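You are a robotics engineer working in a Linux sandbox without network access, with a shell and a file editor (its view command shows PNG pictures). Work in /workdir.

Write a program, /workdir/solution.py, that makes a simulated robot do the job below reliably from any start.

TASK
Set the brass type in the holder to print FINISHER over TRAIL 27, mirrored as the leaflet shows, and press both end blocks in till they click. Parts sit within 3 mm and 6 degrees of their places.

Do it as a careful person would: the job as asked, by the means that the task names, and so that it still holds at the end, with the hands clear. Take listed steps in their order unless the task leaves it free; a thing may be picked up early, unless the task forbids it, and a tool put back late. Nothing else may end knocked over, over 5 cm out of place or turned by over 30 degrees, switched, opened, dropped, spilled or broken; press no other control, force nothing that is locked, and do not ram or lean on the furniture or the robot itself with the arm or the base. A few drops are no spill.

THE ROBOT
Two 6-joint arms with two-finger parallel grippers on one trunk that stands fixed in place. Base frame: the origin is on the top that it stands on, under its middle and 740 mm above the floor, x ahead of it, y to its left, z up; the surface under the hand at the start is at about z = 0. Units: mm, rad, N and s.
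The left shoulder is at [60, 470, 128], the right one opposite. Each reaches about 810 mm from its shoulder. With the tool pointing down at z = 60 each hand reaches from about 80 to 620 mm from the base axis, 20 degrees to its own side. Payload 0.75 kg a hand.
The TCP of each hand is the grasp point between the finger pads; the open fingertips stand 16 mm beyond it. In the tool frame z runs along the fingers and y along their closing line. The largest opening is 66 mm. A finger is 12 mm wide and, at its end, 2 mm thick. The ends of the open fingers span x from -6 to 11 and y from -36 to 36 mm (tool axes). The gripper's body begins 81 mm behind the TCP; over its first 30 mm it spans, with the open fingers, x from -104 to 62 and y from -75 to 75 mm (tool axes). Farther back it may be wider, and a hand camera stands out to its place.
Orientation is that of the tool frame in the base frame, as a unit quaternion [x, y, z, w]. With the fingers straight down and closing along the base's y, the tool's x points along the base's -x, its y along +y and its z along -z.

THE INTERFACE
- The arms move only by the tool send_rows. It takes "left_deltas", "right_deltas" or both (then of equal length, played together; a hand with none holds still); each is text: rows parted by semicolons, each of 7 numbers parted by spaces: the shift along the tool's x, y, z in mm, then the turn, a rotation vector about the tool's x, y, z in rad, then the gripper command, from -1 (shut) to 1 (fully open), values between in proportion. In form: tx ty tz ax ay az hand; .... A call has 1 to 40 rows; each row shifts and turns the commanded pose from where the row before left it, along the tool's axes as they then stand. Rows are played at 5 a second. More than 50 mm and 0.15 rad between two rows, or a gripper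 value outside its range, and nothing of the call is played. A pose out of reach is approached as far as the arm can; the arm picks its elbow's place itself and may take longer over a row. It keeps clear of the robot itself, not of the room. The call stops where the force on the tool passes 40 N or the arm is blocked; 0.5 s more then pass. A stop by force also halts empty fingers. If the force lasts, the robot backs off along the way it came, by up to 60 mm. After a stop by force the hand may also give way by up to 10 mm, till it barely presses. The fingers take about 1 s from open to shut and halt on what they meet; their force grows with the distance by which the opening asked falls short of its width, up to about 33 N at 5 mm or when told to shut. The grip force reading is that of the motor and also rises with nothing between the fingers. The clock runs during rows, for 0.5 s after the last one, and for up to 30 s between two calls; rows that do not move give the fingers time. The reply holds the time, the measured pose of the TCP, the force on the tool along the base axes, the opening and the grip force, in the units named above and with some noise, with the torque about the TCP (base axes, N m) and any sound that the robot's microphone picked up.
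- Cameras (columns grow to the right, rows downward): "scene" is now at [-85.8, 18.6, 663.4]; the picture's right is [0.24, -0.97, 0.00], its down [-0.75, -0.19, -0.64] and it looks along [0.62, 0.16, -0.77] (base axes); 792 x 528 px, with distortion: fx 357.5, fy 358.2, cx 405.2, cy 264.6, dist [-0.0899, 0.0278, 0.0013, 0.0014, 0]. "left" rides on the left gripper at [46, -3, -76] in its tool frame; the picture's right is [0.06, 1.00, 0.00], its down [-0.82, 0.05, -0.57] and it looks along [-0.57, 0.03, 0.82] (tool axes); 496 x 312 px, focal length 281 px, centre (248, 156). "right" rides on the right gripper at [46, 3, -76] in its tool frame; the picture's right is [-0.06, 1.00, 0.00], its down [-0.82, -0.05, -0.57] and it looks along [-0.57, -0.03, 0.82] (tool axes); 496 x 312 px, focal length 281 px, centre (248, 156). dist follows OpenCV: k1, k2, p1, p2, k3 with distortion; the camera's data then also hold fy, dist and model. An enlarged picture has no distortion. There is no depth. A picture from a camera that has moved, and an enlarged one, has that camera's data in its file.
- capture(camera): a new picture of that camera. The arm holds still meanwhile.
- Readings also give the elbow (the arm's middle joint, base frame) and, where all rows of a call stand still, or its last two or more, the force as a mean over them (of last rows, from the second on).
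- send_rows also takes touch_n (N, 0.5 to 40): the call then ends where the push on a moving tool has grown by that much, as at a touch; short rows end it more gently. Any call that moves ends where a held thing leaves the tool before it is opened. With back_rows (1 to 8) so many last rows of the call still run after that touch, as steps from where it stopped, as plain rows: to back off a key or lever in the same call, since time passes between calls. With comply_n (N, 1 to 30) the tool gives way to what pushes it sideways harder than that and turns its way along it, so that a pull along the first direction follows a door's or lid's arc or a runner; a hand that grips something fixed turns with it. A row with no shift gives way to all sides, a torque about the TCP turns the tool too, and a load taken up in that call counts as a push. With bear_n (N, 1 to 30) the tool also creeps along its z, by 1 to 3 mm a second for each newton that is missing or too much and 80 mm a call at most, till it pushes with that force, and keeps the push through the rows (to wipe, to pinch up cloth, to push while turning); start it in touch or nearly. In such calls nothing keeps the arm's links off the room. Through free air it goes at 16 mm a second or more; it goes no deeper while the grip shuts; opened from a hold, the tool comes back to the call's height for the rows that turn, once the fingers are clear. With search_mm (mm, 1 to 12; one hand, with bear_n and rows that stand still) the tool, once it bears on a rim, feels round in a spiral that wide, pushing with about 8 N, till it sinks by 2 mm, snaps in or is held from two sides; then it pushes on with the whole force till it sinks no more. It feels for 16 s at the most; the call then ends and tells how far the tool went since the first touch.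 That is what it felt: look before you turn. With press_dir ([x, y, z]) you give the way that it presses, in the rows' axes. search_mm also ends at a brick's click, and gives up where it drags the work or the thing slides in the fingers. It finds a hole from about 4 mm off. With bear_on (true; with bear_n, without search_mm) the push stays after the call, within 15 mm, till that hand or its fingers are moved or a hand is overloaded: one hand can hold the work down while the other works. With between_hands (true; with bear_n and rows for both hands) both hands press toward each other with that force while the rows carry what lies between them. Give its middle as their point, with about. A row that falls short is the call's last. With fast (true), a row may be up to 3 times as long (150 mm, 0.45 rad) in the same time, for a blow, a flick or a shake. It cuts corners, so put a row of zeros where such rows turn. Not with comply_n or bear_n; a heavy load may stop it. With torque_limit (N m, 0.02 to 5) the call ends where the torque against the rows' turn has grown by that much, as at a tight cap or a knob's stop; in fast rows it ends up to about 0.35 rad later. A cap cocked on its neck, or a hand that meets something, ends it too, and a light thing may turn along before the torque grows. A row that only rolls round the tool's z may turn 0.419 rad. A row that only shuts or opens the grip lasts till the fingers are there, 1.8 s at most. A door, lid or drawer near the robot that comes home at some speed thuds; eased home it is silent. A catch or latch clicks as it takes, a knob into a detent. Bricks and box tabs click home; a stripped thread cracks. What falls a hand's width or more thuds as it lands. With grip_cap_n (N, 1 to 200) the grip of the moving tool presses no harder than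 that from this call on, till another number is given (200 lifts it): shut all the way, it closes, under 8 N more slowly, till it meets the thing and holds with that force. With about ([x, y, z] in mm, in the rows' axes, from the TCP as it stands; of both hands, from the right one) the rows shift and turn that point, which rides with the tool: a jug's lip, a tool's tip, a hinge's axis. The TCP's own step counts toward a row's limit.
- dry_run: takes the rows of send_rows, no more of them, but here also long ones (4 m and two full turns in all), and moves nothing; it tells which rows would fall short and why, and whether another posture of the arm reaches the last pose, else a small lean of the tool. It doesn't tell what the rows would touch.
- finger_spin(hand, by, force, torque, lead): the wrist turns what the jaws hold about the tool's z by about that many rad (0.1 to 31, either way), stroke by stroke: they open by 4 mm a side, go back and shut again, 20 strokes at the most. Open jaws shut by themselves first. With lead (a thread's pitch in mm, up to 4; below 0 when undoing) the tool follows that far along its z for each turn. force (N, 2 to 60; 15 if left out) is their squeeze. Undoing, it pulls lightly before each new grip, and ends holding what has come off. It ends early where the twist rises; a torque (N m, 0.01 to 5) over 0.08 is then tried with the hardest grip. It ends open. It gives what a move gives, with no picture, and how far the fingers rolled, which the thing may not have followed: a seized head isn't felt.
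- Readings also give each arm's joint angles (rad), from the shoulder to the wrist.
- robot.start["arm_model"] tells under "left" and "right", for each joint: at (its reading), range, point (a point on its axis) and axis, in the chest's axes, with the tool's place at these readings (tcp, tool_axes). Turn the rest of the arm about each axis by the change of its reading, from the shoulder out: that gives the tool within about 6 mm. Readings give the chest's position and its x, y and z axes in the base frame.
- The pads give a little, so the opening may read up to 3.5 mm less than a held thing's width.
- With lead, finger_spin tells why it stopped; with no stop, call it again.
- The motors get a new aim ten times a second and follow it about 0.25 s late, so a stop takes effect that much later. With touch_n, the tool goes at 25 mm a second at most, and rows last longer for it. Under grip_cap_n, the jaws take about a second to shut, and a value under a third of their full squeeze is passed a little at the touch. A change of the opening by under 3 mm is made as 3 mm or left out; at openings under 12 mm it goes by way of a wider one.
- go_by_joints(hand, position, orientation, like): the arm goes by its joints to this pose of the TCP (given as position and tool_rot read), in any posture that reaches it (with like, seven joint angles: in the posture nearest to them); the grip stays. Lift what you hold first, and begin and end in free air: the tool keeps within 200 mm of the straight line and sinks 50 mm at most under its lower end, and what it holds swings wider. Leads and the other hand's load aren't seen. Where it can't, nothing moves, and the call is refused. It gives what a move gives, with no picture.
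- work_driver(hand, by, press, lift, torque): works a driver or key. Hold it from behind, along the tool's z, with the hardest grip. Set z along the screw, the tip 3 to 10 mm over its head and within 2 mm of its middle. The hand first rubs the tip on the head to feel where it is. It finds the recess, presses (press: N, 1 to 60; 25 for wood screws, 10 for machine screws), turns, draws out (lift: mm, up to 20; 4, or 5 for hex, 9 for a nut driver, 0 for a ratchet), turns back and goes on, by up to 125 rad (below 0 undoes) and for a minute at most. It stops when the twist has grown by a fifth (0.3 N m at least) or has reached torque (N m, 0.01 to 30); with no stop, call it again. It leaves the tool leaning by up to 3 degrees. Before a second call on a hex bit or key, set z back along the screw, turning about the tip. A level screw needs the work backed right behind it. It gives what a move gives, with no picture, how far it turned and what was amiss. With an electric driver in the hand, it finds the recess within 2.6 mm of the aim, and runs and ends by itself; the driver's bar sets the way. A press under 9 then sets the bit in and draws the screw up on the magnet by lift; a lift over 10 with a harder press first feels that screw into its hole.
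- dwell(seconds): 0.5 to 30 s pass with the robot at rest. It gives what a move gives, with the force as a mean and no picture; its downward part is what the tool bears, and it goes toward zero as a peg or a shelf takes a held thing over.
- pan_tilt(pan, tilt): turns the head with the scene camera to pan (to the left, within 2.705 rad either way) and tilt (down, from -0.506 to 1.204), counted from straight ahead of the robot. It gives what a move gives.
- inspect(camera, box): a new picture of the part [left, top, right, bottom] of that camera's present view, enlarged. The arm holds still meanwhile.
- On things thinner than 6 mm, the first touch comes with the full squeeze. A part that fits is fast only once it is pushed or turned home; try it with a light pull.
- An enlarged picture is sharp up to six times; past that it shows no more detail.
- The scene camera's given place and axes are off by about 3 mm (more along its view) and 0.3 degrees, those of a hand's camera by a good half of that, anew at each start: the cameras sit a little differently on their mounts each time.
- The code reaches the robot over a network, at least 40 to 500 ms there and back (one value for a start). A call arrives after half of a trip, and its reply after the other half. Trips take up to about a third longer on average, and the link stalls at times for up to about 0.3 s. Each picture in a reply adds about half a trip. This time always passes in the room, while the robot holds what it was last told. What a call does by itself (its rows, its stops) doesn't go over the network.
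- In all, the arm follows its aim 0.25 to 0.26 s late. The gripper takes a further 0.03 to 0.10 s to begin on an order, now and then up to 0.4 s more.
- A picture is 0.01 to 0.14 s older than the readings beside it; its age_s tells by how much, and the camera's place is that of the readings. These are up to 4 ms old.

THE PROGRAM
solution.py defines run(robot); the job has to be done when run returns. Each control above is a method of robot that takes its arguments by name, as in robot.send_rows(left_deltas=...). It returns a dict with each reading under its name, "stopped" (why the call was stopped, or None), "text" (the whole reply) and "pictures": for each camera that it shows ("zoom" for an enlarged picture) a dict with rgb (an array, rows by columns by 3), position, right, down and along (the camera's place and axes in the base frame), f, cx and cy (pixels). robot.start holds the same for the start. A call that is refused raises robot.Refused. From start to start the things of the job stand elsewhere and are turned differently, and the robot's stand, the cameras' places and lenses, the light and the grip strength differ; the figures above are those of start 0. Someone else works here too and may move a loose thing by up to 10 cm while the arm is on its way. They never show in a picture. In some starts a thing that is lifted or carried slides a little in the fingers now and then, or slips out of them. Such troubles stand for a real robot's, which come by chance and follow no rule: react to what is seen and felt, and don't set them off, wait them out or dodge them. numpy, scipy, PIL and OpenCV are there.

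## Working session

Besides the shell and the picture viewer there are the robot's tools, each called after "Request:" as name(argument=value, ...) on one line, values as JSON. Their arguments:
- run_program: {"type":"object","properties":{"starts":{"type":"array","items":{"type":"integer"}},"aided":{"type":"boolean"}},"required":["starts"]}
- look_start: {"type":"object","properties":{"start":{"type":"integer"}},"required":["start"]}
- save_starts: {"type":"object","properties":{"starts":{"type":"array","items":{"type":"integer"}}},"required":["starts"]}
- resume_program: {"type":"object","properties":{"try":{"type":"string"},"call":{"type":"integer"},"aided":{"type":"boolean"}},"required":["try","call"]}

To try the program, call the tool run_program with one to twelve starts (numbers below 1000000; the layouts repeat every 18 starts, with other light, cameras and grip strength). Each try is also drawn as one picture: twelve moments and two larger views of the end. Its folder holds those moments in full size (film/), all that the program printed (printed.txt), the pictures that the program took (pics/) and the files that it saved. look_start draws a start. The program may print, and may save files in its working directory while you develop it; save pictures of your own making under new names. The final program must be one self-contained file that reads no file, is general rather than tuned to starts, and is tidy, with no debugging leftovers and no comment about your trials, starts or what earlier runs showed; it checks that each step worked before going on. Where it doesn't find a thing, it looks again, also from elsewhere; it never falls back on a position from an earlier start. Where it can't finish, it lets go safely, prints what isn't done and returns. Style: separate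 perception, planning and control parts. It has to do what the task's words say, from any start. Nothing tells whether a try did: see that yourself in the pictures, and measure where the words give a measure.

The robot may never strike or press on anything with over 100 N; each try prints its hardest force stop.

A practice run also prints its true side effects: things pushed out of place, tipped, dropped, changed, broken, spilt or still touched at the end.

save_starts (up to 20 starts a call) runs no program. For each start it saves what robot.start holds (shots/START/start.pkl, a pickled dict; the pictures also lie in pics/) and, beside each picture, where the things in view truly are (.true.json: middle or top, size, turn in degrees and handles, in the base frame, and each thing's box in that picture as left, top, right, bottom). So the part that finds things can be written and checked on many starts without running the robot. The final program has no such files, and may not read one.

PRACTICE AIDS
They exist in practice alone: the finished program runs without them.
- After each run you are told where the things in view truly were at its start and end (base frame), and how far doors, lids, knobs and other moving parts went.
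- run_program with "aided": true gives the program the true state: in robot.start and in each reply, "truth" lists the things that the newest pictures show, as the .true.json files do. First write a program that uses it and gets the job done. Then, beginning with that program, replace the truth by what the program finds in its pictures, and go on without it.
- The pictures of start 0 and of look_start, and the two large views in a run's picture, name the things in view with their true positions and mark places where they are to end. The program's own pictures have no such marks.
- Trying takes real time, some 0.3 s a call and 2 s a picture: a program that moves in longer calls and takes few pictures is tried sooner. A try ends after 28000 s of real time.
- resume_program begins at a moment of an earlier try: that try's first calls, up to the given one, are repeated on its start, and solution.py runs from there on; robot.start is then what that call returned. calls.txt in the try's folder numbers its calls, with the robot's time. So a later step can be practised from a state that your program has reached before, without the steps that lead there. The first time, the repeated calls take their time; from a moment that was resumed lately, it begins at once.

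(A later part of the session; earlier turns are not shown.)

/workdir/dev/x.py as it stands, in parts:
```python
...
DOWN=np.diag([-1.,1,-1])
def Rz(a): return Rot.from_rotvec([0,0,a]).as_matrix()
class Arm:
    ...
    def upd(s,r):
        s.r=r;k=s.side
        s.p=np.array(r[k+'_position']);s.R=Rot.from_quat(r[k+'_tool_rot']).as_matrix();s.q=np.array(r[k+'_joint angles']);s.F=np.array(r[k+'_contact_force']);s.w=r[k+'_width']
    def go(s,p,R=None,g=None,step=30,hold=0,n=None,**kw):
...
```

View /tmp/a.png

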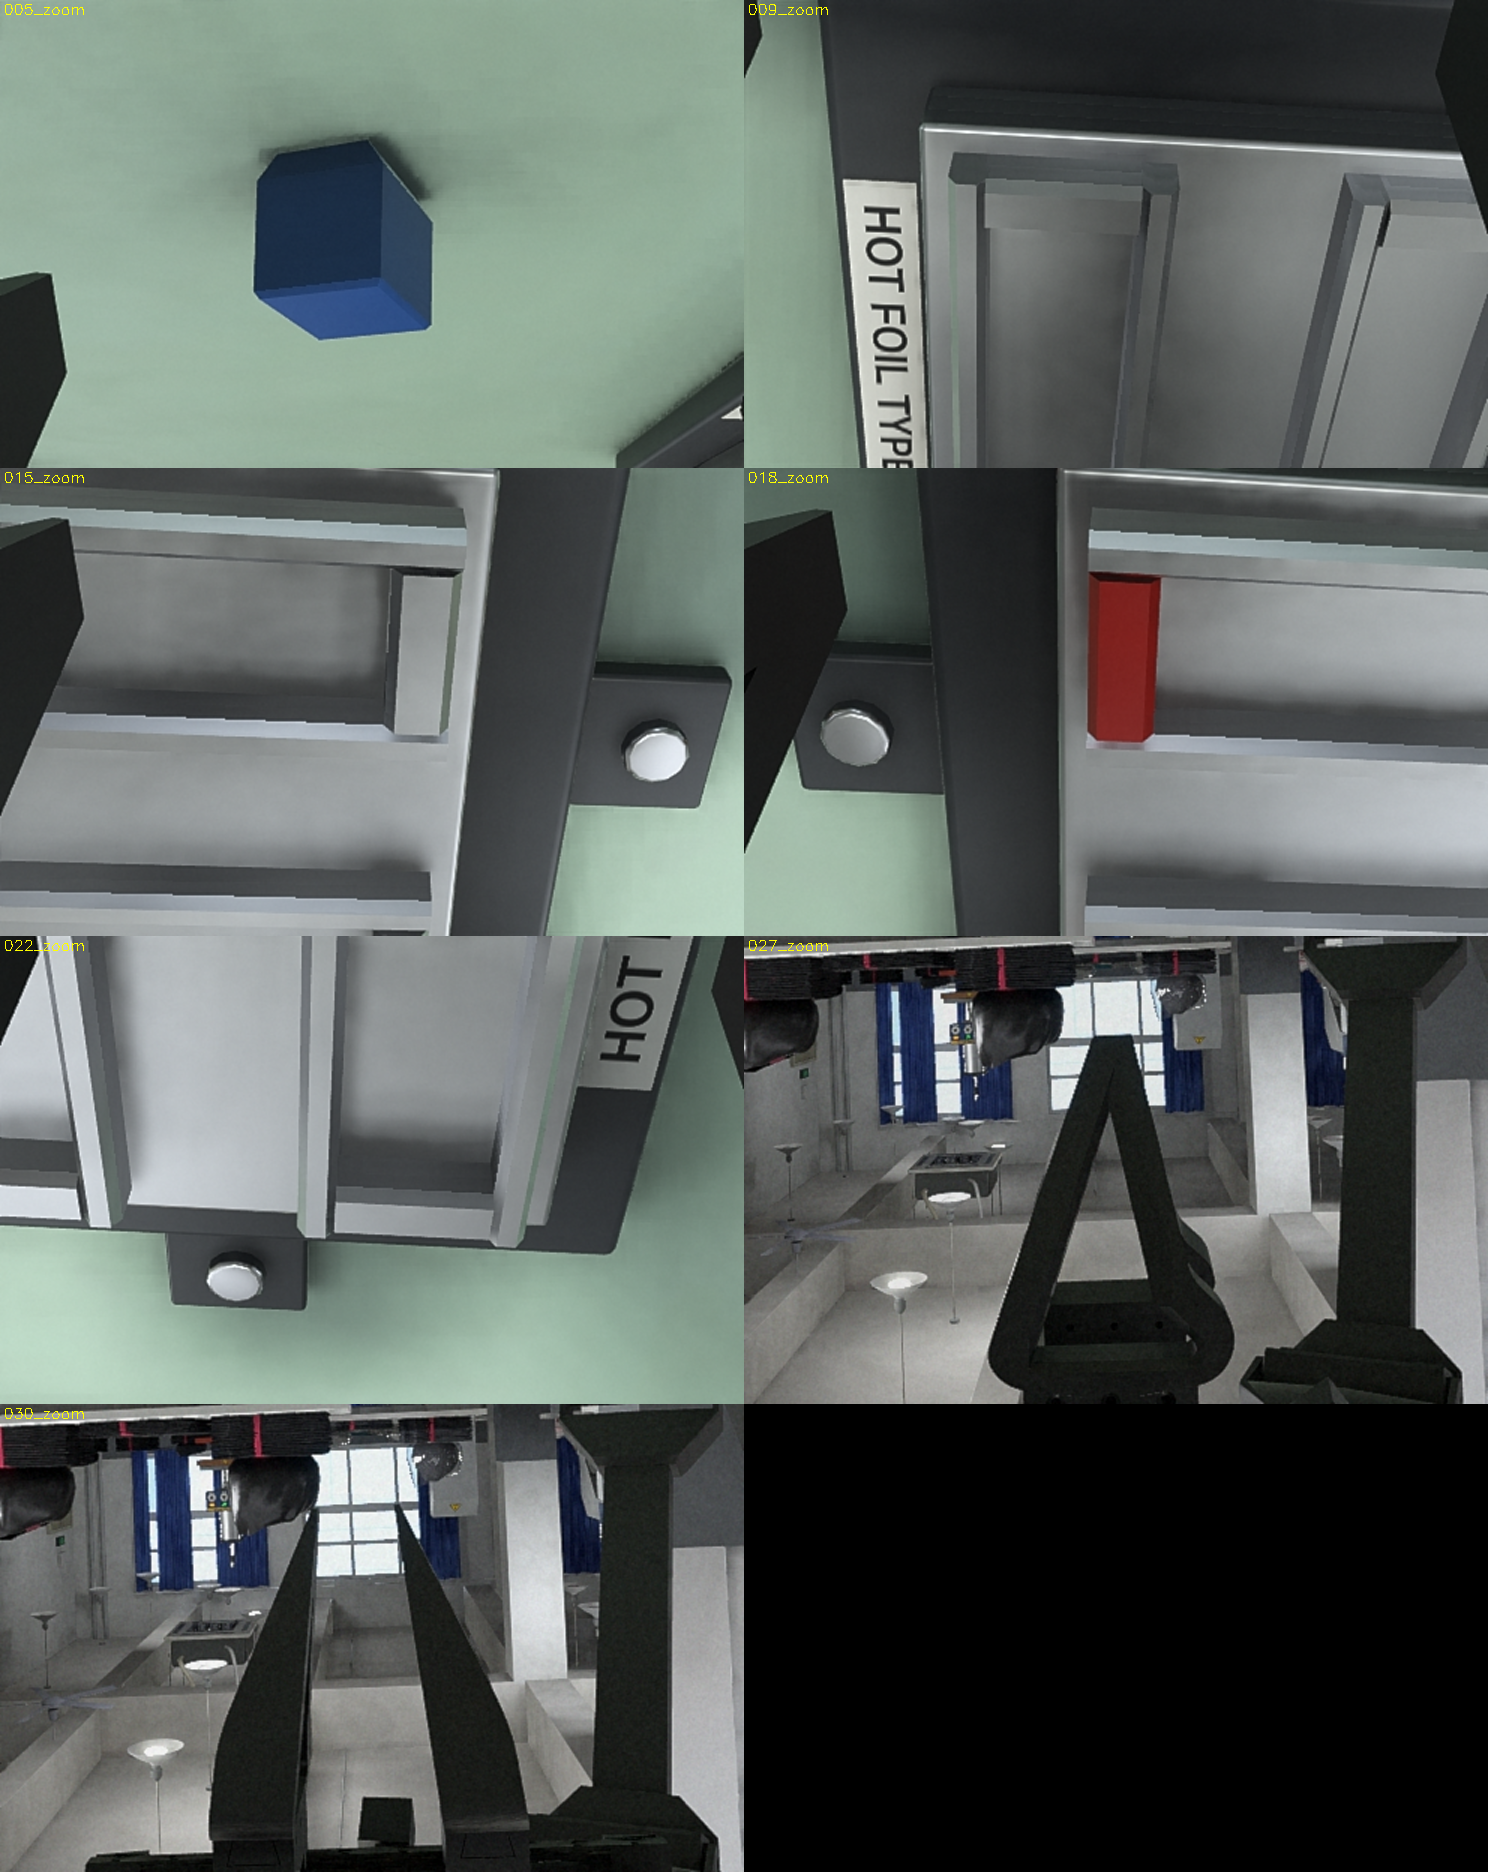

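```bash
cd /workdir; cat > dev/u.py <<'E'
import json,numpy as np,cv2
from scipy.spatial.transform import Rotation as Rot
np.set_printoptions(precision=2,suppress=True,linewidth=200)
def load(f):
    p={k:(np.array(v) if isinstance(v,list) else v) for k,v in json.load(open(f[:-4]+'.json')).items()}
    p['rgb']=cv2.imread(f)[...,::-1].copy();return p
def back(p,uv,z):
    K=np.array([[p['f'],0,p['cx']],[0,p.get('fy',p['f']),p['cy']],[0,0,1]])
    n=cv2.undistortPoints(np.array(uv,float).reshape(-1,1,2),K,np.array(p.get('dist',np.zeros(5)))).reshape(-1,2)
    d=n[:,:1]*p['right']+n[:,1:]*p['down']+p['along']
    return p['position']+d*((z-p['position'][2])/d[:,2:])
E
cat > dev/ba.py <<'E'
from u import *
from scipy.optimize import least_squares
P=dict(bu=100,bv0=-70,bv1=55,bh=8,su=82,sv=47,sh=18,ru=78,rh=25,ch=1.2,cv=27.5,ci=10.5,co=15.5,ei=70,eu=122,ev=11,eh=4,boltu=113,bolth=7,lu0=-70,lu1=0,lv0=-52,lv1=-66,ev0=0)
k=496/744
def o(x,y,c,r): return ((x-744*c+.5)*k-.5,(y-468*r+.5)*k-.5)
obs={
'runs/002_start0/pics/006_zoom.png':[((196,74),'-bu,bv1,bh'),((680,167),'bu,bv1,bh'),((613.5,440),'bu,bv0,bh'),((85,328),'-bu,bv0,bh'),((612,452),'bu,bv0,0'),((221,91),'-su,sv,sh'),((628,170),'su,sv,sh'),((575,376),'su,-sv,sh'),((140,286),'-su,-sv,sh'),((574,390),'su,-sv,bh'),((113,190),'-boltu,ev0,bolth'),((681,306),'boltu,ev0,bolth'),((184,318),'lu0,lv0,bh'),((367,356),'lu1,lv0,bh'),((359,382),'lu1,lv1,bh'),((174,342),'lu0,lv1,bh'),((712,290),'eu,ev0+ev,eh'),((101,168),'-eu,ev0+ev,eh')],
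'runs/004_start0/pics/009_zoom.png':[(o(920,123,1,0),'-su,-sv,sh'),(o(931,87,1,0),'-su,-sv,bh'),(o(843,179,1,0),'lu0,lv1,bh'),(o(916,183,1,0),'lu0,lv0,bh'),(o(954,152,1,0),'-ru,-cv-co,sh'),(o(1177,165,1,0),'-ru,-cv+co,sh'),(o(1344,172,1,0),'-ru,cv-co,sh'),(o(985,192,1,0),'-ru+ch,-cv-ci,rh'),(o(985,226,1,0),'-ei-ch,-cv-ci,rh'),(o(1140,235,1,0),'-ei-ch,-cv+ci,rh'),(o(1391,200,1,0),'-ru+ch,cv-ci,rh'),(o(1384,245,1,0),'-ei-ch,cv-ci,rh')],
'runs/004_start0/pics/015_zoom.png':[(o(499,473,0,1),'-su,-sv,sh'),(o(403,575,0,1),'-ei-ch,-cv-ci,rh'),(o(454,577,0,1),'-ru+ch,-cv-ci,rh'),(o(441,736,0,1),'-ru+ch,-cv+ci,rh'),(o(394,734,0,1),'-ei-ch,-cv+ci,rh'),(o(656,757,0,1),'-boltu,ev0,bolth'),(o(733,681,0,1),'-eu,ev0-ev,eh'),(o(700,809,0,1),'-eu,ev0+ev,eh'),(o(430,873,0,1),'-ru,cv-co,sh'),(o(432,903,0,1),'-ru,cv-co,rh-ch'),(o(463,508,0,1),'-ru,-cv-co,sh'),(o(467,529,0,1),'-ru,-cv-co,rh-ch'),(o(466,546,0,1),'-ru,-cv-co+ch,rh')],
'runs/004_start0/pics/018_zoom.png':[(o(1059,469,1,1),'su,-sv,sh'),(o(1099,580,1,1),'ru-ch,-cv-ci,rh'),(o(1150,582,1,1),'ei+ch,-cv-ci,rh'),(o(1144,742,1,1),'ei+ch,-cv+ci,rh'),(o(1097,740,1,1),'ru-ch,-cv+ci,rh'),(o(855,737,1,1),'boltu,ev0,bolth'),(o(802,789,1,1),'eu,ev0+ev,eh'),(o(1087,876,1,1),'ru,cv-co,sh'),(o(1085,906,1,1),'ru,cv-co,rh-ch'),(o(1092,507,1,1),'ru,-cv-co,sh'),(o(1089,529,1,1),'ru,-cv-co,rh-ch'),(o(1088,547,1,1),'ru,-cv-co+ch,rh')],
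'runs/004_start0/pics/022_zoom.png':[(o(235,1282,0,2),'-boltu,ev0,bolth'),(o(171,1305,0,2),'-eu,ev0+ev,eh'),(o(306,1311,0,2),'-eu,ev0-ev,eh'),(o(614,1255,0,2),'-bu,bv0,bh'),(o(651,1091,0,2),'lu0,lv1,bh'),(o(579,1087,0,2),'lu0,lv0,bh'),(o(545,1226,0,2),'-su,-sv,sh'),(o(335,1202,0,2),'-ei-ch,-cv+ci,rh'),(o(335,1232,0,2),'-ru+ch,-cv+ci,rh'),(o(491,1240,0,2),'-ru+ch,-cv-ci,rh'),(o(337,1153,0,2),'-ei,-cv+ci,sh'),(o(336,1186,0,2),'-ei,-cv+ci,rh-ch'),(o(306,1237,0,2),'-ru,-cv+co-ch,rh'),(o(326,1238,0,2),'-ru,-cv+ci+ch,rh'),(o(90,1227,0,2),'-ru,cv-ci-ch,rh'),(o(110,1228,0,2),'-ru,cv-co+ch,rh')],
}
pics={f:load(f) for f in obs}
N=list(P)
def res(x,show=False):
    d=dict(zip(N,x));c=x[len(N):];out=[]
    H=Rot.from_rotvec([0,0,-np.pi/2+c[2]]).as_matrix();h=np.array([338+c[0],173+c[1],0])
    for i,(f,O) in enumerate(obs.items()):
        p=pics[f];R=np.stack([p['right'],p['down'],p['along']],1);t=p['position']
        if i: e=c[3+6*(i-1):3+6*i];R=Rot.from_rotvec(e[3:]).as_matrix()@R;t=t+e[:3];out+=list(e[:3]/50)+list(e[3:]/.3)
        X=np.array([eval(s,d) for _,s in O])@H.T+h;Y=(X-t)@R
        r=Y[:,:2]/Y[:,2:]*p['f']+[p['cx']-.5,p['cy']-.5]-np.array([a for a,_ in O]);out+=list(r.ravel())
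        if show: print(f,np.hypot(*r.T).round(1),(e[:3],np.degrees(e[3:])) if i else c[:3])
    return np.array(out)
s=least_squares(res,np.r_[list(P.values()),np.zeros(27)],loss='soft_l1');res(s.x,True)
print({k:round(float(v),2) for k,v in zip(N,s.x)})
p=load('runs/002_start0/pics/007_zoom.png')
Q=back(p,[(146,68),(525,42),(657,435),(218,476)],9);print(Q,np.linalg.norm(Q-np.roll(Q,1,0),axis=1),Q.mean(0))
p=load('runs/002_start0/pics/009_zoom.png')
Q=back(p,[(313,185),(460,164),(461,286),(313,303)],19);print(Q,np.linalg.norm(Q-np.roll(Q,1,0),axis=1),Q.mean(0))
E
PYTHONPATH=dev python3 dev/ba.py
```

```text
Traceback (most recent call last):
  File "/workdir/dev/ba.py", line 1, in <module>
    from u import *
  File "/workdir/dev/u.py", line 1, in <module>
    import json,numpy as np,cv2
ModuleNotFoundError: No module named 'cv2'
```

```bash
cd /workdir; echo $PYTHONPATH; python3 dev/ba.py
```

```text
runs/002_start0/pics/006_zoom.png [0.3 1.8 0.2 0.5 0.6 1.4 0.3 0.2 1.2 2.7 1.3 0.4 0.3 0.6 0.5 0.1 0.1 0.9] [-2.69  0.09  0.01]
runs/004_start0/pics/009_zoom.png [1.7 0.8 0.4 0.9 0.7 1.6 0.7 0.5 0.5 0.7 7.1 0.6] (array([ 1.14, -4.26, -0.06]), array([ 0.36, -0.67,  1.1 ]))
runs/004_start0/pics/015_zoom.png [0.4 0.2 0.6 1.2 0.3 0.5 0.2 0.5 0.1 0.6 0.4 0.6 1.1] (array([ 5.42, -1.83, -0.14]), array([-0.42,  0.14,  1.29]))
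runs/004_start0/pics/018_zoom.png [1.  0.3 0.7 0.6 0.5 0.7 0.1 0.9 0.5 0.6 1.  0.4] (array([5.43, 0.91, 0.05]), array([-2.17,  0.2 ,  1.29]))
runs/004_start0/pics/022_zoom.png [0.4 0.2 0.7 0.2 0.3 1.5 0.9 0.7 0.6 0.8 1.  1.  0.3 1.1 0.2 0.4] (array([ 4.86,  1.27, -2.91]), array([0.13, 0.09, 1.63]))
{'bu': 99.95, 'bv0': -62.59, 'bv1': 61.66, 'bh': 8.63, 'su': 82.23, 'sv': 46.97, 'sh': 20.42, 'ru': 78.4, 'rh': 28.27, 'ch': 1.27, 'cv': 27.18, 'ci': 10.47, 'co': 15.51, 'ei': 70.25, 'eu': 122.73, 'ev': 11.82, 'eh': 3.94, 'boltu': 112.68, 'bolth': 6.87, 'lu0': -65.83, 'lu1': 5.08, 'lv0': -50.04, 'lv1': -60.83, 'ev0': -0.56}
[[ 329.9    24.23    9.  ]
 [ 381.89 -129.75    9.  ]
 [ 220.88 -182.86    9.  ]
 [ 166.85  -29.39    9.  ]] [171.64 162.52 169.55 162.7 ] [274.88 -79.44   9.  ]
[[190.19 275.67  19.  ]
 [198.13 257.2   19.  ]
 [181.06 250.02  19.  ]
 [173.81 268.58  19.  ]] [17.85 20.11 18.52 19.92] [185.8  262.87  19.  ]
```

```bash
cd /workdir; cat >> dev/x.py <<'E'
IDX=[0,1,3,4,5,6]
class Kin:
    def __init__(s,m,chest):
        s.q0=np.array(m['at'])[IDX];s.P=np.array(m['point'])[IDX]+chest;A=np.array(m['axis'])[IDX];s.A=A/np.linalg.norm(A,axis=1)[:,None]
        s.p0=np.array(m['tcp'])+chest;s.R0=Rot.from_matrix(np.array(m['tool_axes']).T).as_matrix()
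    def fk(s,q):
        R=np.eye(3);t=np.zeros(3);P=[];A=[]
        for p,a,d in zip(s.P,s.A,q-s.q0):
            P.append(R@p+t);A.append(R@a);E=Rot.from_rotvec(a*d).as_matrix();t=t+R@(p-E@p);R=R@E
        p=R@s.p0+t;A=np.array(A);J=np.vstack([np.cross(A,p-np.array(P)).T,A.T])
        return p,R@s.R0,J
    def ik(s,p,R,q):
        for i in range(30):
            a,B,J=s.fk(q);e=np.r_[p-a,Rot.from_matrix(R@B.T).as_rotvec()];d=np.linalg.solve(J,e);q=q+d*min(1,.3/(abs(d).max()+1e-12))
            if abs(d).max()<1e-7:break
        return q
E
cat > solution.py <<'E'
import sys; sys.path.insert(0,'/workdir/dev')
from x import *
def run(robot):
    a=Arm(robot,'left');k=Kin(robot.start['arm_model']['left'],np.array([0,0,128.]))
    log=[]
    for P in ([340,150,90],[300,400,90]):
        a.go(P,Rz(-np.pi/2)@DOWN,hold=1)
        q0=k.ik(a.cp,a.cR,a.q[IDX])
        for d in [0,.03,.02,.015,.01,.005,0,-.005,-.01,-.011,-.012,-.013,-.03,-.02,-.015,-.01,-.005,0,.005,.01,.011,.012,.013]:
            p,R,J=k.fk(q0+d*np.array([1,1,-1,1,1,1]));a.go(p,R,hold=1)
            q=a.q[IDX];p2,R2,J=k.fk(q);J[:3]/=1000
            tau=J.T@np.r_[a.F,a.r['left_torque']]
            print('%6.3f'%d,((q-q0)*np.array([1,1,-1,1,1,1])*1000-d*1000).round(1),tau,(p2-a.p).round(1))
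E
```

```text
(no output)
```

Request:
run_program(starts=[0])

```text
start 0: the program ran to its end; ended at 52 s after 48 calls; force stops 0; side effects: none; picture: runs/005_start0/film.png
truly, at the start (base frame, mm): letter f type middle [255.0, -38.0, 18.0], turned -72.0 degrees; letter i type middle [406.0, 462.0, 18.0], turned -92.0 degrees; letter n type middle [354.0, 419.0, 18.0], turned -92.0 degrees; letter i type middle [221.0, -96.0, 18.0], turned -72.0 degrees; letter s type middle [316.0, -65.0, 18.0], turned -72.0 degrees; letter h type middle [454.0, 415.0, 18.0], turned -92.0 degrees; letter e type middle [283.0, -123.0, 18.0], turned -72.0 degrees; letter r type middle [402.0, 372.0, 18.0], turned -92.0 degrees; letter t type middle [353.0, 374.0, 18.0], turned -92.0 degrees; letter r type middle [302.0, -22.0, 18.0], turned -72.0 degrees; letter a type middle [456.0, 460.0, 18.0], turned -92.0 degrees; letter i type middle [235.0, -139.0, 18.0], turned -72.0 degrees; letter l type middle [404.0, 417.0, 18.0], turned -92.0 degrees; blank space type middle [269.0, -80.0, 17.0], turned -72.0 degrees; figure two type middle [452.0, 370.0, 18.0], turned -92.0 degrees; figure seven type middle [207.0, -53.0, 18.0], turned -72.0 degrees
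truly, at the end (base frame, mm): letter f type middle [255.0, -38.0, 18.0], turned -72.0 degrees; letter i type middle [406.0, 462.0, 18.0], turned -92.0 degrees; letter n type middle [354.0, 419.0, 18.0], turned -92.0 degrees; letter i type middle [221.0, -96.0, 18.0], turned -72.0 degrees; letter s type middle [316.0, -65.0, 18.0], turned -72.0 degrees; letter h type middle [454.0, 415.0, 18.0], turned -92.0 degrees; letter e type middle [283.0, -123.0, 18.0], turned -72.0 degrees; letter r type middle [402.0, 372.0, 18.0], turned -92.0 degrees; letter t type middle [353.0, 374.0, 18.0], turned -92.0 degrees; letter r type middle [302.0, -22.0, 18.0], turned -72.0 degrees; letter a type middle [456.0, 460.0, 18.0], turned -92.0 degrees; letter i type middle [235.0, -139.0, 18.0], turned -72.0 degrees; letter l type middle [404.0, 417.0, 18.0], turned -92.0 degrees; blank space type middle [269.0, -80.0, 17.0], turned -72.0 degrees; figure two type middle [452.0, 370.0, 18.0], turned -92.0 degrees; figure seven type middle [207.0, -53.0, 18.0], turned -72.0 degrees
-0.  -0.7]
 0.011 [ -2.9  -7.5 -13.4 -12.5  -5.   -3.5] [-0.38  1.61  5.67 -0.27  3.11 -0.03] [ 0.2  0.3 -0.3]
 0.012 [ -1.9  -3.5  -5.4 -11.5   3.    4.5] [-0.42  1.6   5.88 -0.29  3.21 -0.03] [-0.5 -0.  -0. ]
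 0.013 [ -2.9  -4.5  -4.4 -12.5   2.    3.5] [-0.24  1.32  5.48 -0.26  3.   -0.08] [-0.1 -0.4  0.4]
 0.000 [ 0.3 16.2 13.  -2.2  8.9  2.4] [ 0.26 -0.46 -4.56  0.14 -2.62 -0.01] [-0.3 -0.2 -0.3]
 0.030 [-2.7 -8.8 -1.  -6.2  3.9 -2.6] [-0.32  0.98  4.41 -0.43  1.93 -0.06] [0.2 0.1 0.1]
 0.020 [1.3 1.2 7.  1.8 9.9 2.4] [ 0.37 -0.3  -1.35  0.42 -0.34  0.06] [-0.2  0.  -0.4]
 0.015 [1.3 6.2 9.  1.8 2.9 1.4] [ 0.29 -0.65 -4.33  0.37 -2.06  0.07] [ 0.3 -0.2 -0. ]
 0.010 [-0.7 11.2 12.  -2.2  7.9  1.4] [-0.17 -0.56 -3.05  0.   -1.65  0.04] [-0.   0.5 -0.5]
 0.005 [ 4.3 14.2 10.  -2.2  5.9  6.4] [ 0.22 -0.48 -4.64  0.27 -2.41  0.03] [ 0.   0.1 -0. ]
 0.000 [ 4.3 17.2 11.  -2.2  7.9  9.4] [ 0.49 -0.34 -4.43  0.47 -2.36  0.07] [-0.  -0.3  0.2]
-0.005 [ 0.3 15.2 11.   2.8  8.9 -4.6] [ 0.31 -0.21 -4.75  0.21 -2.65  0.04] [-0.3 -0.1  0.3]
-0.010 [ 4.3 13.2  9.  -3.2  4.9  0.4] [ 0.42 -0.41 -4.53  0.36 -2.37  0.03] [ 0.3 -0.1 -0.1]
-0.011 [ 5.3 14.2 10.  -2.2  5.9  1.4] [ 0.16 -0.31 -4.26  0.2  -2.24  0.04] [ 0.2 -0.1 -0.1]
-0.012 [ 2.3 15.2 11.  -1.2  5.9  2.4] [ 0.53 -0.44 -4.27  0.5  -2.17  0.05] [ 0.1 -0.1  0.1]
-0.013 [ 3.3 16.2 12.  -0.2  6.9  3.4] [ 0.53 -0.5  -4.73  0.41 -2.42  0.02] [ 0.1 -0.1  0.1]
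-0.030 [ 4.3 14.2  8.   2.8  5.9  3.4] [ 0.39 -0.24 -4.28  0.34 -2.31  0.06] [-0.2 -0.1 -0.3]
-0.020 [ 3.3  4.2 -2.  -3.2  2.9  7.4] [ 0.03  0.97  0.61 -0.05 -0.39 -0.02] [-0.1 -0.5 -0.3]
-0.015 [-1.7 -0.8 -7.  -7.2 -2.1 -3.6] [-0.33  0.98  0.78 -0.32  0.12 -0.06] [-0.1 -0.1 -0.4]
-0.010 [-2.7 -5.8 -8.  -1.2 -3.1 -9.6] [-0.27  1.45  3.89 -0.35  1.21 -0.07] [ 0.  -0.3  0.1]
-0.005 [ -0.7 -10.8 -10.   -6.2  -3.1  -0.6] [-0.33  1.28  4.71 -0.35  1.87 -0.08] [-0.6 -0.  -0.4]
 0.000 [  0.3 -11.8  -8.   -4.2  -1.1  -2.6] [-0.46  0.98  4.82 -0.42  2.16 -0.05] [-0.1 -0.1 -0.4]
 0.005 [ -2.7 -11.8  -6.   -4.2   0.9  -0.6] [-0.41  0.9   4.47 -0.47  2.04 -0.09] [-0.2  0.1 -0.4]
 0.010 [ -2.7 -13.8  -7.   -2.2  -1.1  -3.6] [-0.41  1.05  4.73 -0.46  2.04 -0.04] [ 0.4 -0.5  0.3]
 0.011 [ -1.7 -12.8  -8.   -3.2  -2.1  -2.6] [-0.34  1.15  5.01 -0.44  2.26 -0.09] [ 0.2 -0.   0.3]
 0.012 [ -2.7 -13.8  -9.   -4.2  -3.1  -3.6] [-0.14  1.24  4.99 -0.31  2.23 -0.08] [ 0.2 -0.   0.3]
 0.013 [ -3.7 -14.8 -10.   -5.2  -4.1  -4.6] [-0.1   1.2   4.93 -0.26  2.19 -0.07] [ 0.2 -0.   0.3]
```

```bash
cd /workdir; head -25 runs/005_start0/printed.txt
```

```text
 0.000 [-1.9 -3.5 -5.4 -8.5  6.   5.5] [-0.25  1.27  5.4   0.    3.38  0.06] [-0.2 -0.4  0. ]
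 0.030 [ -0.9  -3.5  -9.4 -15.5   1.    7.5] [-0.31  1.56  5.96 -0.31  3.26 -0.08] [-0.   0.4 -0.2]
 0.020 [ 2.1  6.5  2.6 -9.5  0.   3.5] [-0.11 -0.91 -1.7   0.1  -0.52  0.06] [0.7 0.1 0.1]
 0.015 [ 2.1 11.5  7.6 -4.5  5.   4.5] [ 0.62 -1.49 -3.22  0.39 -1.45  0.07] [ 0.3 -0.2  0.2]
 0.010 [ 4.1 16.5 10.6 -6.5 10.   9.5] [ 0.48 -1.42 -4.37  0.34 -2.17  0.07] [-0.   0.1 -0. ]
 0.005 [ 2.1 21.5  6.6 -4.5  6.   0.5] [-0.11 -0.71 -4.09  0.08 -2.39  0.06] [-0.4  0.1 -0.4]
 0.000 [  5.1  26.5  11.6 -11.5   8.    5.5] [ 0.06 -0.04 -4.43  0.13 -3.03  0.06] [ 0.3  0.1 -0.1]
-0.005 [ 5.1 31.5  8.6 -6.5  8.   3.5] [ 0.25 -0.45 -5.34  0.14 -3.31  0.05] [-0.3 -0.3 -0. ]
-0.010 [ 4.1 36.5 13.6 -6.5 13.   6.5] [ 0.42 -0.19 -5.32  0.26 -3.47  0.06] [ 0.1  0.  -0.6]
-0.011 [ 4.1 35.5 14.6 -5.5 14.   6.5] [ 0.38 -0.4  -5.02  0.22 -3.22  0.05] [-0.1 -0.3  0.1]
-0.012 [ 5.1 29.5  6.6 -6.5  3.   7.5] [ 0.37 -0.47 -5.61  0.23 -3.52  0.08] [-0.2 -0.5  0.2]
-0.013 [ 6.1 30.5  7.6 -5.5  4.   8.5] [ 0.03 -0.38 -5.59  0.11 -3.54  0.09] [-0.2 -0.5  0.2]
-0.030 [  5.1  33.5  12.6 -11.5  12.    9.5] [ 0.1  -0.12 -5.29  0.09 -3.42  0.09] [ 0.5 -0.2 -0.2]
-0.020 [  1.1  23.5   0.6 -14.5   2.   -0.5] [-0.55  1.54 -0.63 -0.4  -1.4  -0.08] [-0.8 -0.2 -0.5]
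-0.015 [ -0.9  18.5  -4.4 -10.5   2.    1.5] [-0.33  2.17  2.6  -0.22  0.62 -0.03] [-0.5 -0.3 -0.6]
-0.010 [ -0.9  13.5  -9.4 -15.5  -3.    1.5] [-0.01  1.54  1.76 -0.13  0.44 -0.09] [-0.1  0.1 -0.6]
-0.005 [ -1.9   8.5  -5.4 -10.5   4.    3.5] [-0.59  1.84  4.2  -0.31  1.9  -0.03] [-0.  -0.2 -0.2]
 0.000 [ -1.9   3.5 -10.4 -15.5  -1.    2.5] [ 0.01  1.44  3.28 -0.12  1.77 -0.08] [ 0.2  0.2 -0.4]
 0.005 [  0.1  -1.5 -12.4 -11.5  -4.    0.5] [-0.34  1.69  5.45 -0.05  2.82 -0.01] [-0.  -0.4 -0.3]
 0.010 [ -1.9  -6.5 -12.4 -11.5  -4.   -2.5] [-0.12  1.88  5.95 -0.19  3.08 -0.09] [-0.1 -0.  -0.7]
 0.011 [ -2.9  -7.5 -13.4 -12.5  -5.   -3.5] [-0.38  1.61  5.67 -0.27  3.11 -0.03] [ 0.2  0.3 -0.3]
 0.012 [ -1.9  -3.5  -5.4 -11.5   3.    4.5] [-0.42  1.6   5.88 -0.29  3.21 -0.03] [-0.5 -0.  -0. ]
 0.013 [ -2.9  -4.5  -4.4 -12.5   2.    3.5] [-0.24  1.32  5.48 -0.26  3.   -0.08] [-0.1 -0.4  0.4]
 0.000 [ 0.3 16.2 13.  -2.2  8.9  2.4] [ 0.26 -0.46 -4.56  0.14 -2.62 -0.01] [-0.3 -0.2 -0.3]
 0.030 [-2.7 -8.8 -1.  -6.2  3.9 -2.6] [-0.32  0.98  4.41 -0.43  1.93 -0.06] [0.2 0.1 0.1]
```

```bash
cd /workdir; cat >> dev/x.py <<'E'
def play(a,poses,**kw):
    rows=[]
    for p,R in poses:
        rows.append([*(a.cR.T@(p-a.cp)),*Rot.from_matrix(a.cR.T@R).as_rotvec(),a.g]);a.cp=p;a.cR=R
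    r=a.robot.send_rows(**{a.side+'_deltas':';'.join(' '.join('%.6f'%v for v in x) for x in rows)},**kw);a.upd(r);return r
def qest(a,k):
    q=a.q[IDX];p,R,J=k.fk(q)
    A=np.vstack([np.eye(6)/.00035,J[:3]/.1,J[3:]/.0007]);b=np.r_[np.zeros(6),(a.p-p)/.1,Rot.from_matrix(a.R@R.T).as_rotvec()/.0007]
    return q+np.linalg.lstsq(A,b,rcond=None)[0]
E
cat > solution.py <<'E'
import sys; sys.path.insert(0,'/workdir/dev')
from x import *
def run(robot):
    a=Arm(robot,'left');k=Kin(robot.start['arm_model']['left'],np.array([0,0,128.]))
    b=Arm(robot,'right');b.go([300,-400,220])
    rng=np.random.default_rng(0);log=[]
    a.go([340,90,120],Rz(-np.pi/2)@DOWN,hold=1)
    q0=k.ik(a.cp,a.cR,a.q[IDX])
    def J(*qs): play(a,[k.fk(q)[:2] for q in qs]);return qest(a,k)
    band=np.array([3.5,22,11,4,6,4])*1e-3
    s=np.array([1,1,-1,1,1,1])
    m=[]
    for name,pat in dict(A=[-1,-1,0],Am=[1,1,0],B=[-1,-1,-.66,-.33,0],C=[.7,-.6,.5,-.42,.35,-.28,.2,-.1,0]).items():
        E=[]
        for i in range(8):
            t=q0+rng.uniform(-.004,.004,6)
            E.append(J(*[t+c*s*(2*band+.015) for c in pat])-t)
        print(name,np.mean(E,0)*1e3,np.std(E,0)*1e3);m.append(np.mean(E,0))
    mid=(m[0]+m[1])/2;kin=abs(m[0]-m[1])/2
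    q=qest(a,k)
    for i in range(80):
        q1=J(q-mid)
        t=q0+rng.uniform(-.012,.012,6);d=t-q1
        c=t-mid+np.sign(d)*kin
        q2=J(c) if i%2 else J(c+np.sign(d)*.006,c)
        log.append((q,q1,t,q2));q=q2
    pickle.dump((log,mid,kin),open('log.pkl','wb'))
E
```

```text
(no output)
```

Request:
run_program(starts=[0,2], aided=true)

```text
start 0: the program ran to its end; ended at 194 s after 194 calls; force stops 0; side effects: none; picture: runs/006_start0/film.png
truly, at the start (base frame, mm): letter f type middle [255.0, -38.0, 18.0], turned -72.0 degrees; letter i type middle [406.0, 462.0, 18.0], turned -92.0 degrees; letter n type middle [354.0, 419.0, 18.0], turned -92.0 degrees; letter i type middle [221.0, -96.0, 18.0], turned -72.0 degrees; letter s type middle [316.0, -65.0, 18.0], turned -72.0 degrees; letter h type middle [454.0, 415.0, 18.0], turned -92.0 degrees; letter e type middle [283.0, -123.0, 18.0], turned -72.0 degrees; letter r type middle [402.0, 372.0, 18.0], turned -92.0 degrees; letter t type middle [353.0, 374.0, 18.0], turned -92.0 degrees; letter r type middle [302.0, -22.0, 18.0], turned -72.0 degrees; letter a type middle [456.0, 460.0, 18.0], turned -92.0 degrees; letter i type middle [235.0, -139.0, 18.0], turned -72.0 degrees; letter l type middle [404.0, 417.0, 18.0], turned -92.0 degrees; blank space type middle [269.0, -80.0, 17.0], turned -72.0 degrees; figure two type middle [452.0, 370.0, 18.0], turned -92.0 degrees; figure seven type middle [207.0, -53.0, 18.0], turned -72.0 degrees
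truly, at the end (base frame, mm): letter f type middle [255.0, -38.0, 18.0], turned -72.0 degrees; letter i type middle [406.0, 462.0, 18.0], turned -92.0 degrees; letter n type middle [354.0, 419.0, 18.0], turned -92.0 degrees; letter i type middle [221.0, -96.0, 18.0], turned -72.0 degrees; letter s type middle [316.0, -65.0, 18.0], turned -72.0 degrees; letter h type middle [454.0, 415.0, 18.0], turned -92.0 degrees; letter e type middle [283.0, -123.0, 18.0], turned -72.0 degrees; letter r type middle [402.0, 372.0, 18.0], turned -92.0 degrees; letter t type middle [353.0, 374.0, 18.0], turned -92.0 degrees; letter r type middle [302.0, -22.0, 18.0], turned -72.0 degrees; letter a type middle [456.0, 460.0, 18.0], turned -92.0 degrees; letter i type middle [235.0, -139.0, 18.0], turned -72.0 degrees; letter l type middle [404.0, 417.0, 18.0], turned -92.0 degrees; blank space type middle [269.0, -80.0, 17.0], turned -72.0 degrees; figure two type middle [452.0, 370.0, 18.0], turned -92.0 degrees; figure seven type middle [207.0, -53.0, 18.0], turned -72.0 degrees
A [ -0.89  -3.39   6.55 -13.47   2.08   0.31] [0.81 1.58 2.97 1.14 2.69 2.45]
Am [  6.04  40.33 -12.49  -8.63  11.37   8.57] [0.93 2.01 3.09 1.77 3.95 2.33]
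B [ -0.85  -4.97  10.25 -13.48  -1.37   2.66] [0.69 1.18 1.58 1.34 1.21 2.15]
C [  1.94  21.8   -3.45 -10.72   6.46   2.91] [0.88 3.25 1.79 0.89 1.06 1.57]

start 2: the program ran to its end; ended at 219 s after 194 calls; force stops 0; side effects: none; picture: runs/006_start2/film.png
truly, at the start (base frame, mm): letter f type middle [456.0, -57.0, 18.0], turned -108.0 degrees; letter i type middle [255.0, 392.0, 18.0], turned -55.0 degrees; letter n type middle [240.0, 326.0, 18.0], turned -55.0 degrees; letter i type middle [395.0, -85.0, 18.0], turned -108.0 degrees; letter s type middle [491.0, -115.0, 18.0], turned -108.0 degrees; letter h type middle [322.0, 384.0, 18.0], turned -55.0 degrees; letter e type middle [429.0, -143.0, 18.0], turned -108.0 degrees; letter r type middle [307.0, 318.0, 18.0], turned -55.0 degrees; letter t type middle [266.0, 289.0, 18.0], turned -55.0 degrees; letter r type middle [504.0, -72.0, 18.0], turned -108.0 degrees; letter a type middle [296.0, 420.0, 18.0], turned -55.0 degrees; letter i type middle [382.0, -128.0, 18.0], turned -108.0 degrees; letter l type middle [281.0, 355.0, 18.0], turned -55.0 degrees; blank space type middle [443.0, -100.0, 17.0], turned -108.0 degrees; figure two type middle [348.0, 347.0, 18.0], turned -55.0 degrees; figure seven type middle [409.0, -42.0, 18.0], turned -108.0 degrees
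truly, at the end (base frame, mm): letter f type middle [456.0, -57.0, 18.0], turned -108.0 degrees; letter i type middle [255.0, 392.0, 18.0], turned -55.0 degrees; letter n type middle [240.0, 326.0, 18.0], turned -55.0 degrees; letter i type middle [395.0, -85.0, 18.0], turned -108.0 degrees; letter s type middle [491.0, -115.0, 18.0], turned -108.0 degrees; letter h type middle [322.0, 384.0, 18.0], turned -55.0 degrees; letter e type middle [429.0, -143.0, 18.0], turned -108.0 degrees; letter r type middle [307.0, 318.0, 18.0], turned -55.0 degrees; letter t type middle [266.0, 289.0, 18.0], turned -55.0 degrees; letter r type middle [504.0, -72.0, 18.0], turned -108.0 degrees; letter a type middle [296.0, 420.0, 18.0], turned -55.0 degrees; letter i type middle [382.0, -128.0, 18.0], turned -108.0 degrees; letter l type middle [281.0, 355.0, 18.0], turned -55.0 degrees; blank space type middle [443.0, -100.0, 17.0], turned -108.0 degrees; figure two type middle [348.0, 347.0, 18.0], turned -55.0 degrees; figure seven type middle [409.0, -42.0, 18.0], turned -108.0 degrees
A [-0.95 -8.46  9.78 -9.63 -4.55 -1.49] [2.48 4.39 6.29 1.83 3.01 4.08]
Am [  1.6   35.39 -15.43  -1.99   9.91   6.08] [2.02 2.14 3.44 1.38 2.83 2.19]
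B [ -0.25  -8.13   8.32 -10.1   -4.01   1.03] [2.3  3.29 3.96 1.82 3.36 3.78]
C [ 0.89 16.79  0.57 -6.73  1.04  1.85] [1.67 3.18 3.91 0.88 1.64 2.52]
```

```bash
python3 -c "import matplotlib; print(matplotlib.__version__)"
```

```text
Traceback (most recent call last):
  File "<string>", line 1, in <module>
    import matplotlib; print(matplotlib.__version__)
    ^^^^^^^^^^^^^^^^^
ModuleNotFoundError: No module named 'matplotlib'
```

```bash
cd /workdir; cat >> dev/u.py <<'E'
def plots(fn,panels,cols=3,W=420,H=300):
    "panels: list of (title,[(x,y),...],line)"
    ims=[];C=[(200,0,0),(0,0,220),(0,150,0),(0,140,220),(150,0,150),(100,100,100),(150,150,0)]
    for P in panels:
        t,S=P[:2];im=np.full((H,W,3),255,np.uint8)
        X=np.concatenate([s[0] for s in S]);Y=np.concatenate([s[1] for s in S]);x0,x1,y0,y1=X.min(),X.max()+1e-9,Y.min(),Y.max()+1e-9
        f=lambda x,y:(int(45+(x-x0)/(x1-x0)*(W-55)),int(H-20-(y-y0)/(y1-y0)*(H-40)))
        if y0<0<y1: cv2.line(im,f(x0,0),f(x1,0),(200,200,200))
        if x0<0<x1: cv2.line(im,f(0,y0),f(0,y1),(200,200,200))
        for i,s in enumerate(S):
            pts=[f(x,y) for x,y in zip(*s)]
            for q in pts: cv2.circle(im,q,2,C[i%7],-1)
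            if len(P)>2: cv2.polylines(im,[np.array(pts)],False,C[i%7])
        for s,q in ((t,(60,12)),('%.3g'%y1,(0,22)),('%.3g'%y0,(0,H-20)),('%.3g'%x0,(40,H-4)),('%.3g'%x1,(W-45,H-4))): cv2.putText(im,s,q,0,.4,(0,0,0))
        ims.append(im)
    while len(ims)%cols: ims.append(ims[0]*0+255)
    cv2.imwrite(fn,np.vstack([np.hstack(ims[i:i+cols]) for i in range(0,len(ims),cols)]))
E
cd dev; python3 -c "
from u import *
import pickle
P=[]
for s in (0,2):
    log,mid,kin=pickle.load(open(f'../runs/006_start{s}/log.pkl','rb'));L=np.array(log)*1e3
    print('drift on centring',(L[:,1]-L[:,0]).std(0))
    for j in (0,1,2,4):
        P.append((f's{s} j{j+1} moved vs asked',[((L[k::2,2]-L[k::2,1])[:,j],(L[k::2,3]-L[k::2,1])[:,j]) for k in (1,0)]))
plots('/tmp/a.png',P,4,350,260)
"
```

```text
drift on centring [0.57 1.11 1.54 1.24 2.08 0.94]
drift on centring [1.01 1.01 2.69 1.2  2.82 1.12]
```

View /tmp/a.png

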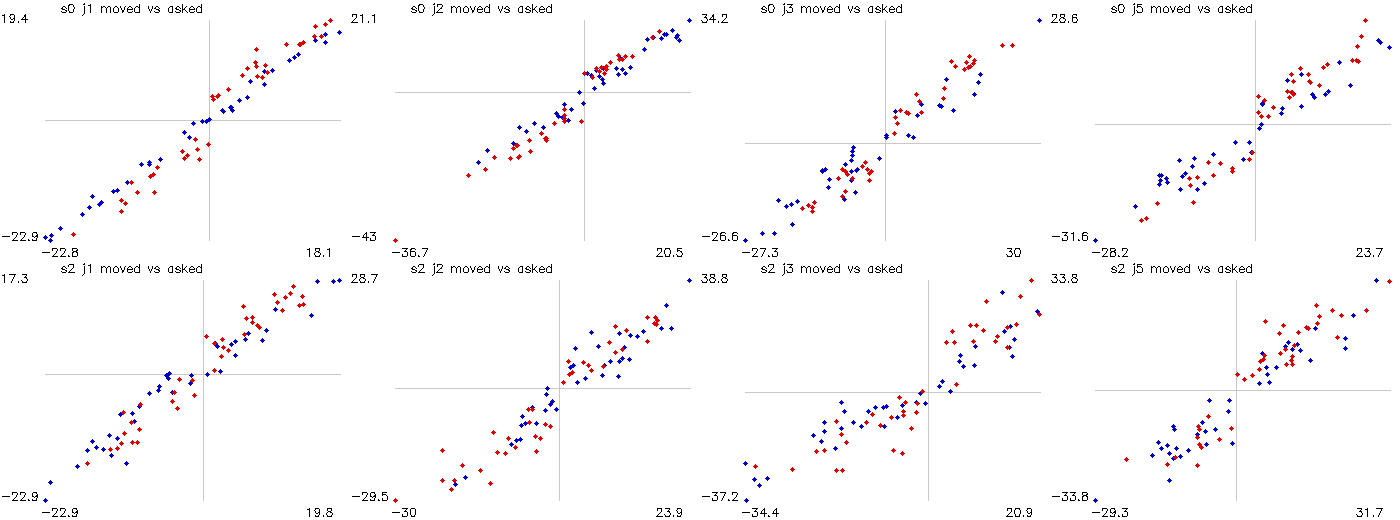

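```bash
cd /workdir; cat > solution.py <<'E'
import sys; sys.path.insert(0,'/workdir/dev')
from x import *
def run(robot):
    a=Arm(robot,'left');k=Kin(robot.start['arm_model']['left'],np.array([0,0,128.]))
    b=Arm(robot,'right');b.go([300,-400,220])
    log=[]
    a.go([340,90,120],Rz(-np.pi/2)@DOWN,hold=1)
    q0=k.ik(a.cp,a.cR,a.q[IDX])
    def J(*qs): play(a,[k.fk(q)[:2] for q in qs]);return qest(a,k)
    band=np.array([3.5,22,11,4,6,4])*1e-3
    s=np.array([1,1,-1,1,1,1])
    for j,amp,st in ((0,16,1),(1,45,2.5),(2,32,2),(4,24,1.5)):
        J(*[q0+c*s*(2*band+.015) for c in [.7,-.6,.5,-.42,.35,-.28,.2,-.1,0]])
        for d in np.r_[np.arange(0,amp,st),np.arange(amp,-amp*.6,-st)]:
            c=q0.copy();c[j]+=d*1e-3;q=J(c);log.append(np.r_[j,d,(q-q0)*1e3,a.F,a.r['left_torque']])
    pickle.dump(np.array(log),open('log.pkl','wb'))
E
```

```text
(no output)
```

Request:
run_program(starts=[2], aided=true)

```text
start 2: the program ran to its end; ended at 176 s after 179 calls; force stops 0; side effects: none; picture: runs/007_start2/film.png
truly, at the start (base frame, mm): letter f type middle [456.0, -57.0, 18.0], turned -108.0 degrees; letter i type middle [255.0, 392.0, 18.0], turned -55.0 degrees; letter n type middle [240.0, 326.0, 18.0], turned -55.0 degrees; letter i type middle [395.0, -85.0, 18.0], turned -108.0 degrees; letter s type middle [491.0, -115.0, 18.0], turned -108.0 degrees; letter h type middle [322.0, 384.0, 18.0], turned -55.0 degrees; letter e type middle [429.0, -143.0, 18.0], turned -108.0 degrees; letter r type middle [307.0, 318.0, 18.0], turned -55.0 degrees; letter t type middle [266.0, 289.0, 18.0], turned -55.0 degrees; letter r type middle [504.0, -72.0, 18.0], turned -108.0 degrees; letter a type middle [296.0, 420.0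, 18.0], turned -55.0 degrees; letter i type middle [382.0, -128.0, 18.0], turned -108.0 degrees; letter l type middle [281.0, 355.0, 18.0], turned -55.0 degrees; blank space type middle [443.0, -100.0, 17.0], turned -108.0 degrees; figure two type middle [348.0, 347.0, 18.0], turned -55.0 degrees; figure seven type middle [409.0, -42.0, 18.0], turned -108.0 degrees
truly, at the end (base frame, mm): letter f type middle [456.0, -57.0, 18.0], turned -108.0 degrees; letter i type middle [255.0, 392.0, 18.0], turned -55.0 degrees; letter n type middle [240.0, 326.0, 18.0], turned -55.0 degrees; letter i type middle [395.0, -85.0, 18.0], turned -108.0 degrees; letter s type middle [491.0, -115.0, 18.0], turned -108.0 degrees; letter h type middle [322.0, 384.0, 18.0], turned -55.0 degrees; letter e type middle [429.0, -143.0, 18.0], turned -108.0 degrees; letter r type middle [307.0, 318.0, 18.0], turned -55.0 degrees; letter t type middle [266.0, 289.0, 18.0], turned -55.0 degrees; letter r type middle [504.0, -72.0, 18.0], turned -108.0 degrees; letter a type middle [296.0, 420.0, 18.0], turned -55.0 degrees; letter i type middle [382.0, -128.0, 18.0], turned -108.0 degrees; letter l type middle [281.0, 355.0, 18.0], turned -55.0 degrees; blank space type middle [443.0, -100.0, 17.0], turned -108.0 degrees; figure two type middle [348.0, 347.0, 18.0], turned -55.0 degrees; figure seven type middle [409.0, -42.0, 18.0], turned -108.0 degrees
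```

```bash
cd /workdir/dev; python3 -c "
from u import *
import pickle
P=[];Q=[]
L=pickle.load(open(f'../runs/007_start2/log.pkl','rb'))
for j in (0,1,2,4):
    l=L[L[:,0]==j]
    P.append((f'j{j+1} q vs cmd',[(l[:,1],l[:,2+i]) for i in (0,1,2,3,4)],1))
    Q.append((f'F',[(l[:,1],l[:,8+i]) for i in (0,1,2)],1))
plots('/tmp/a.png',P+Q,4,380,330)
"
```

```text
(no output)
```

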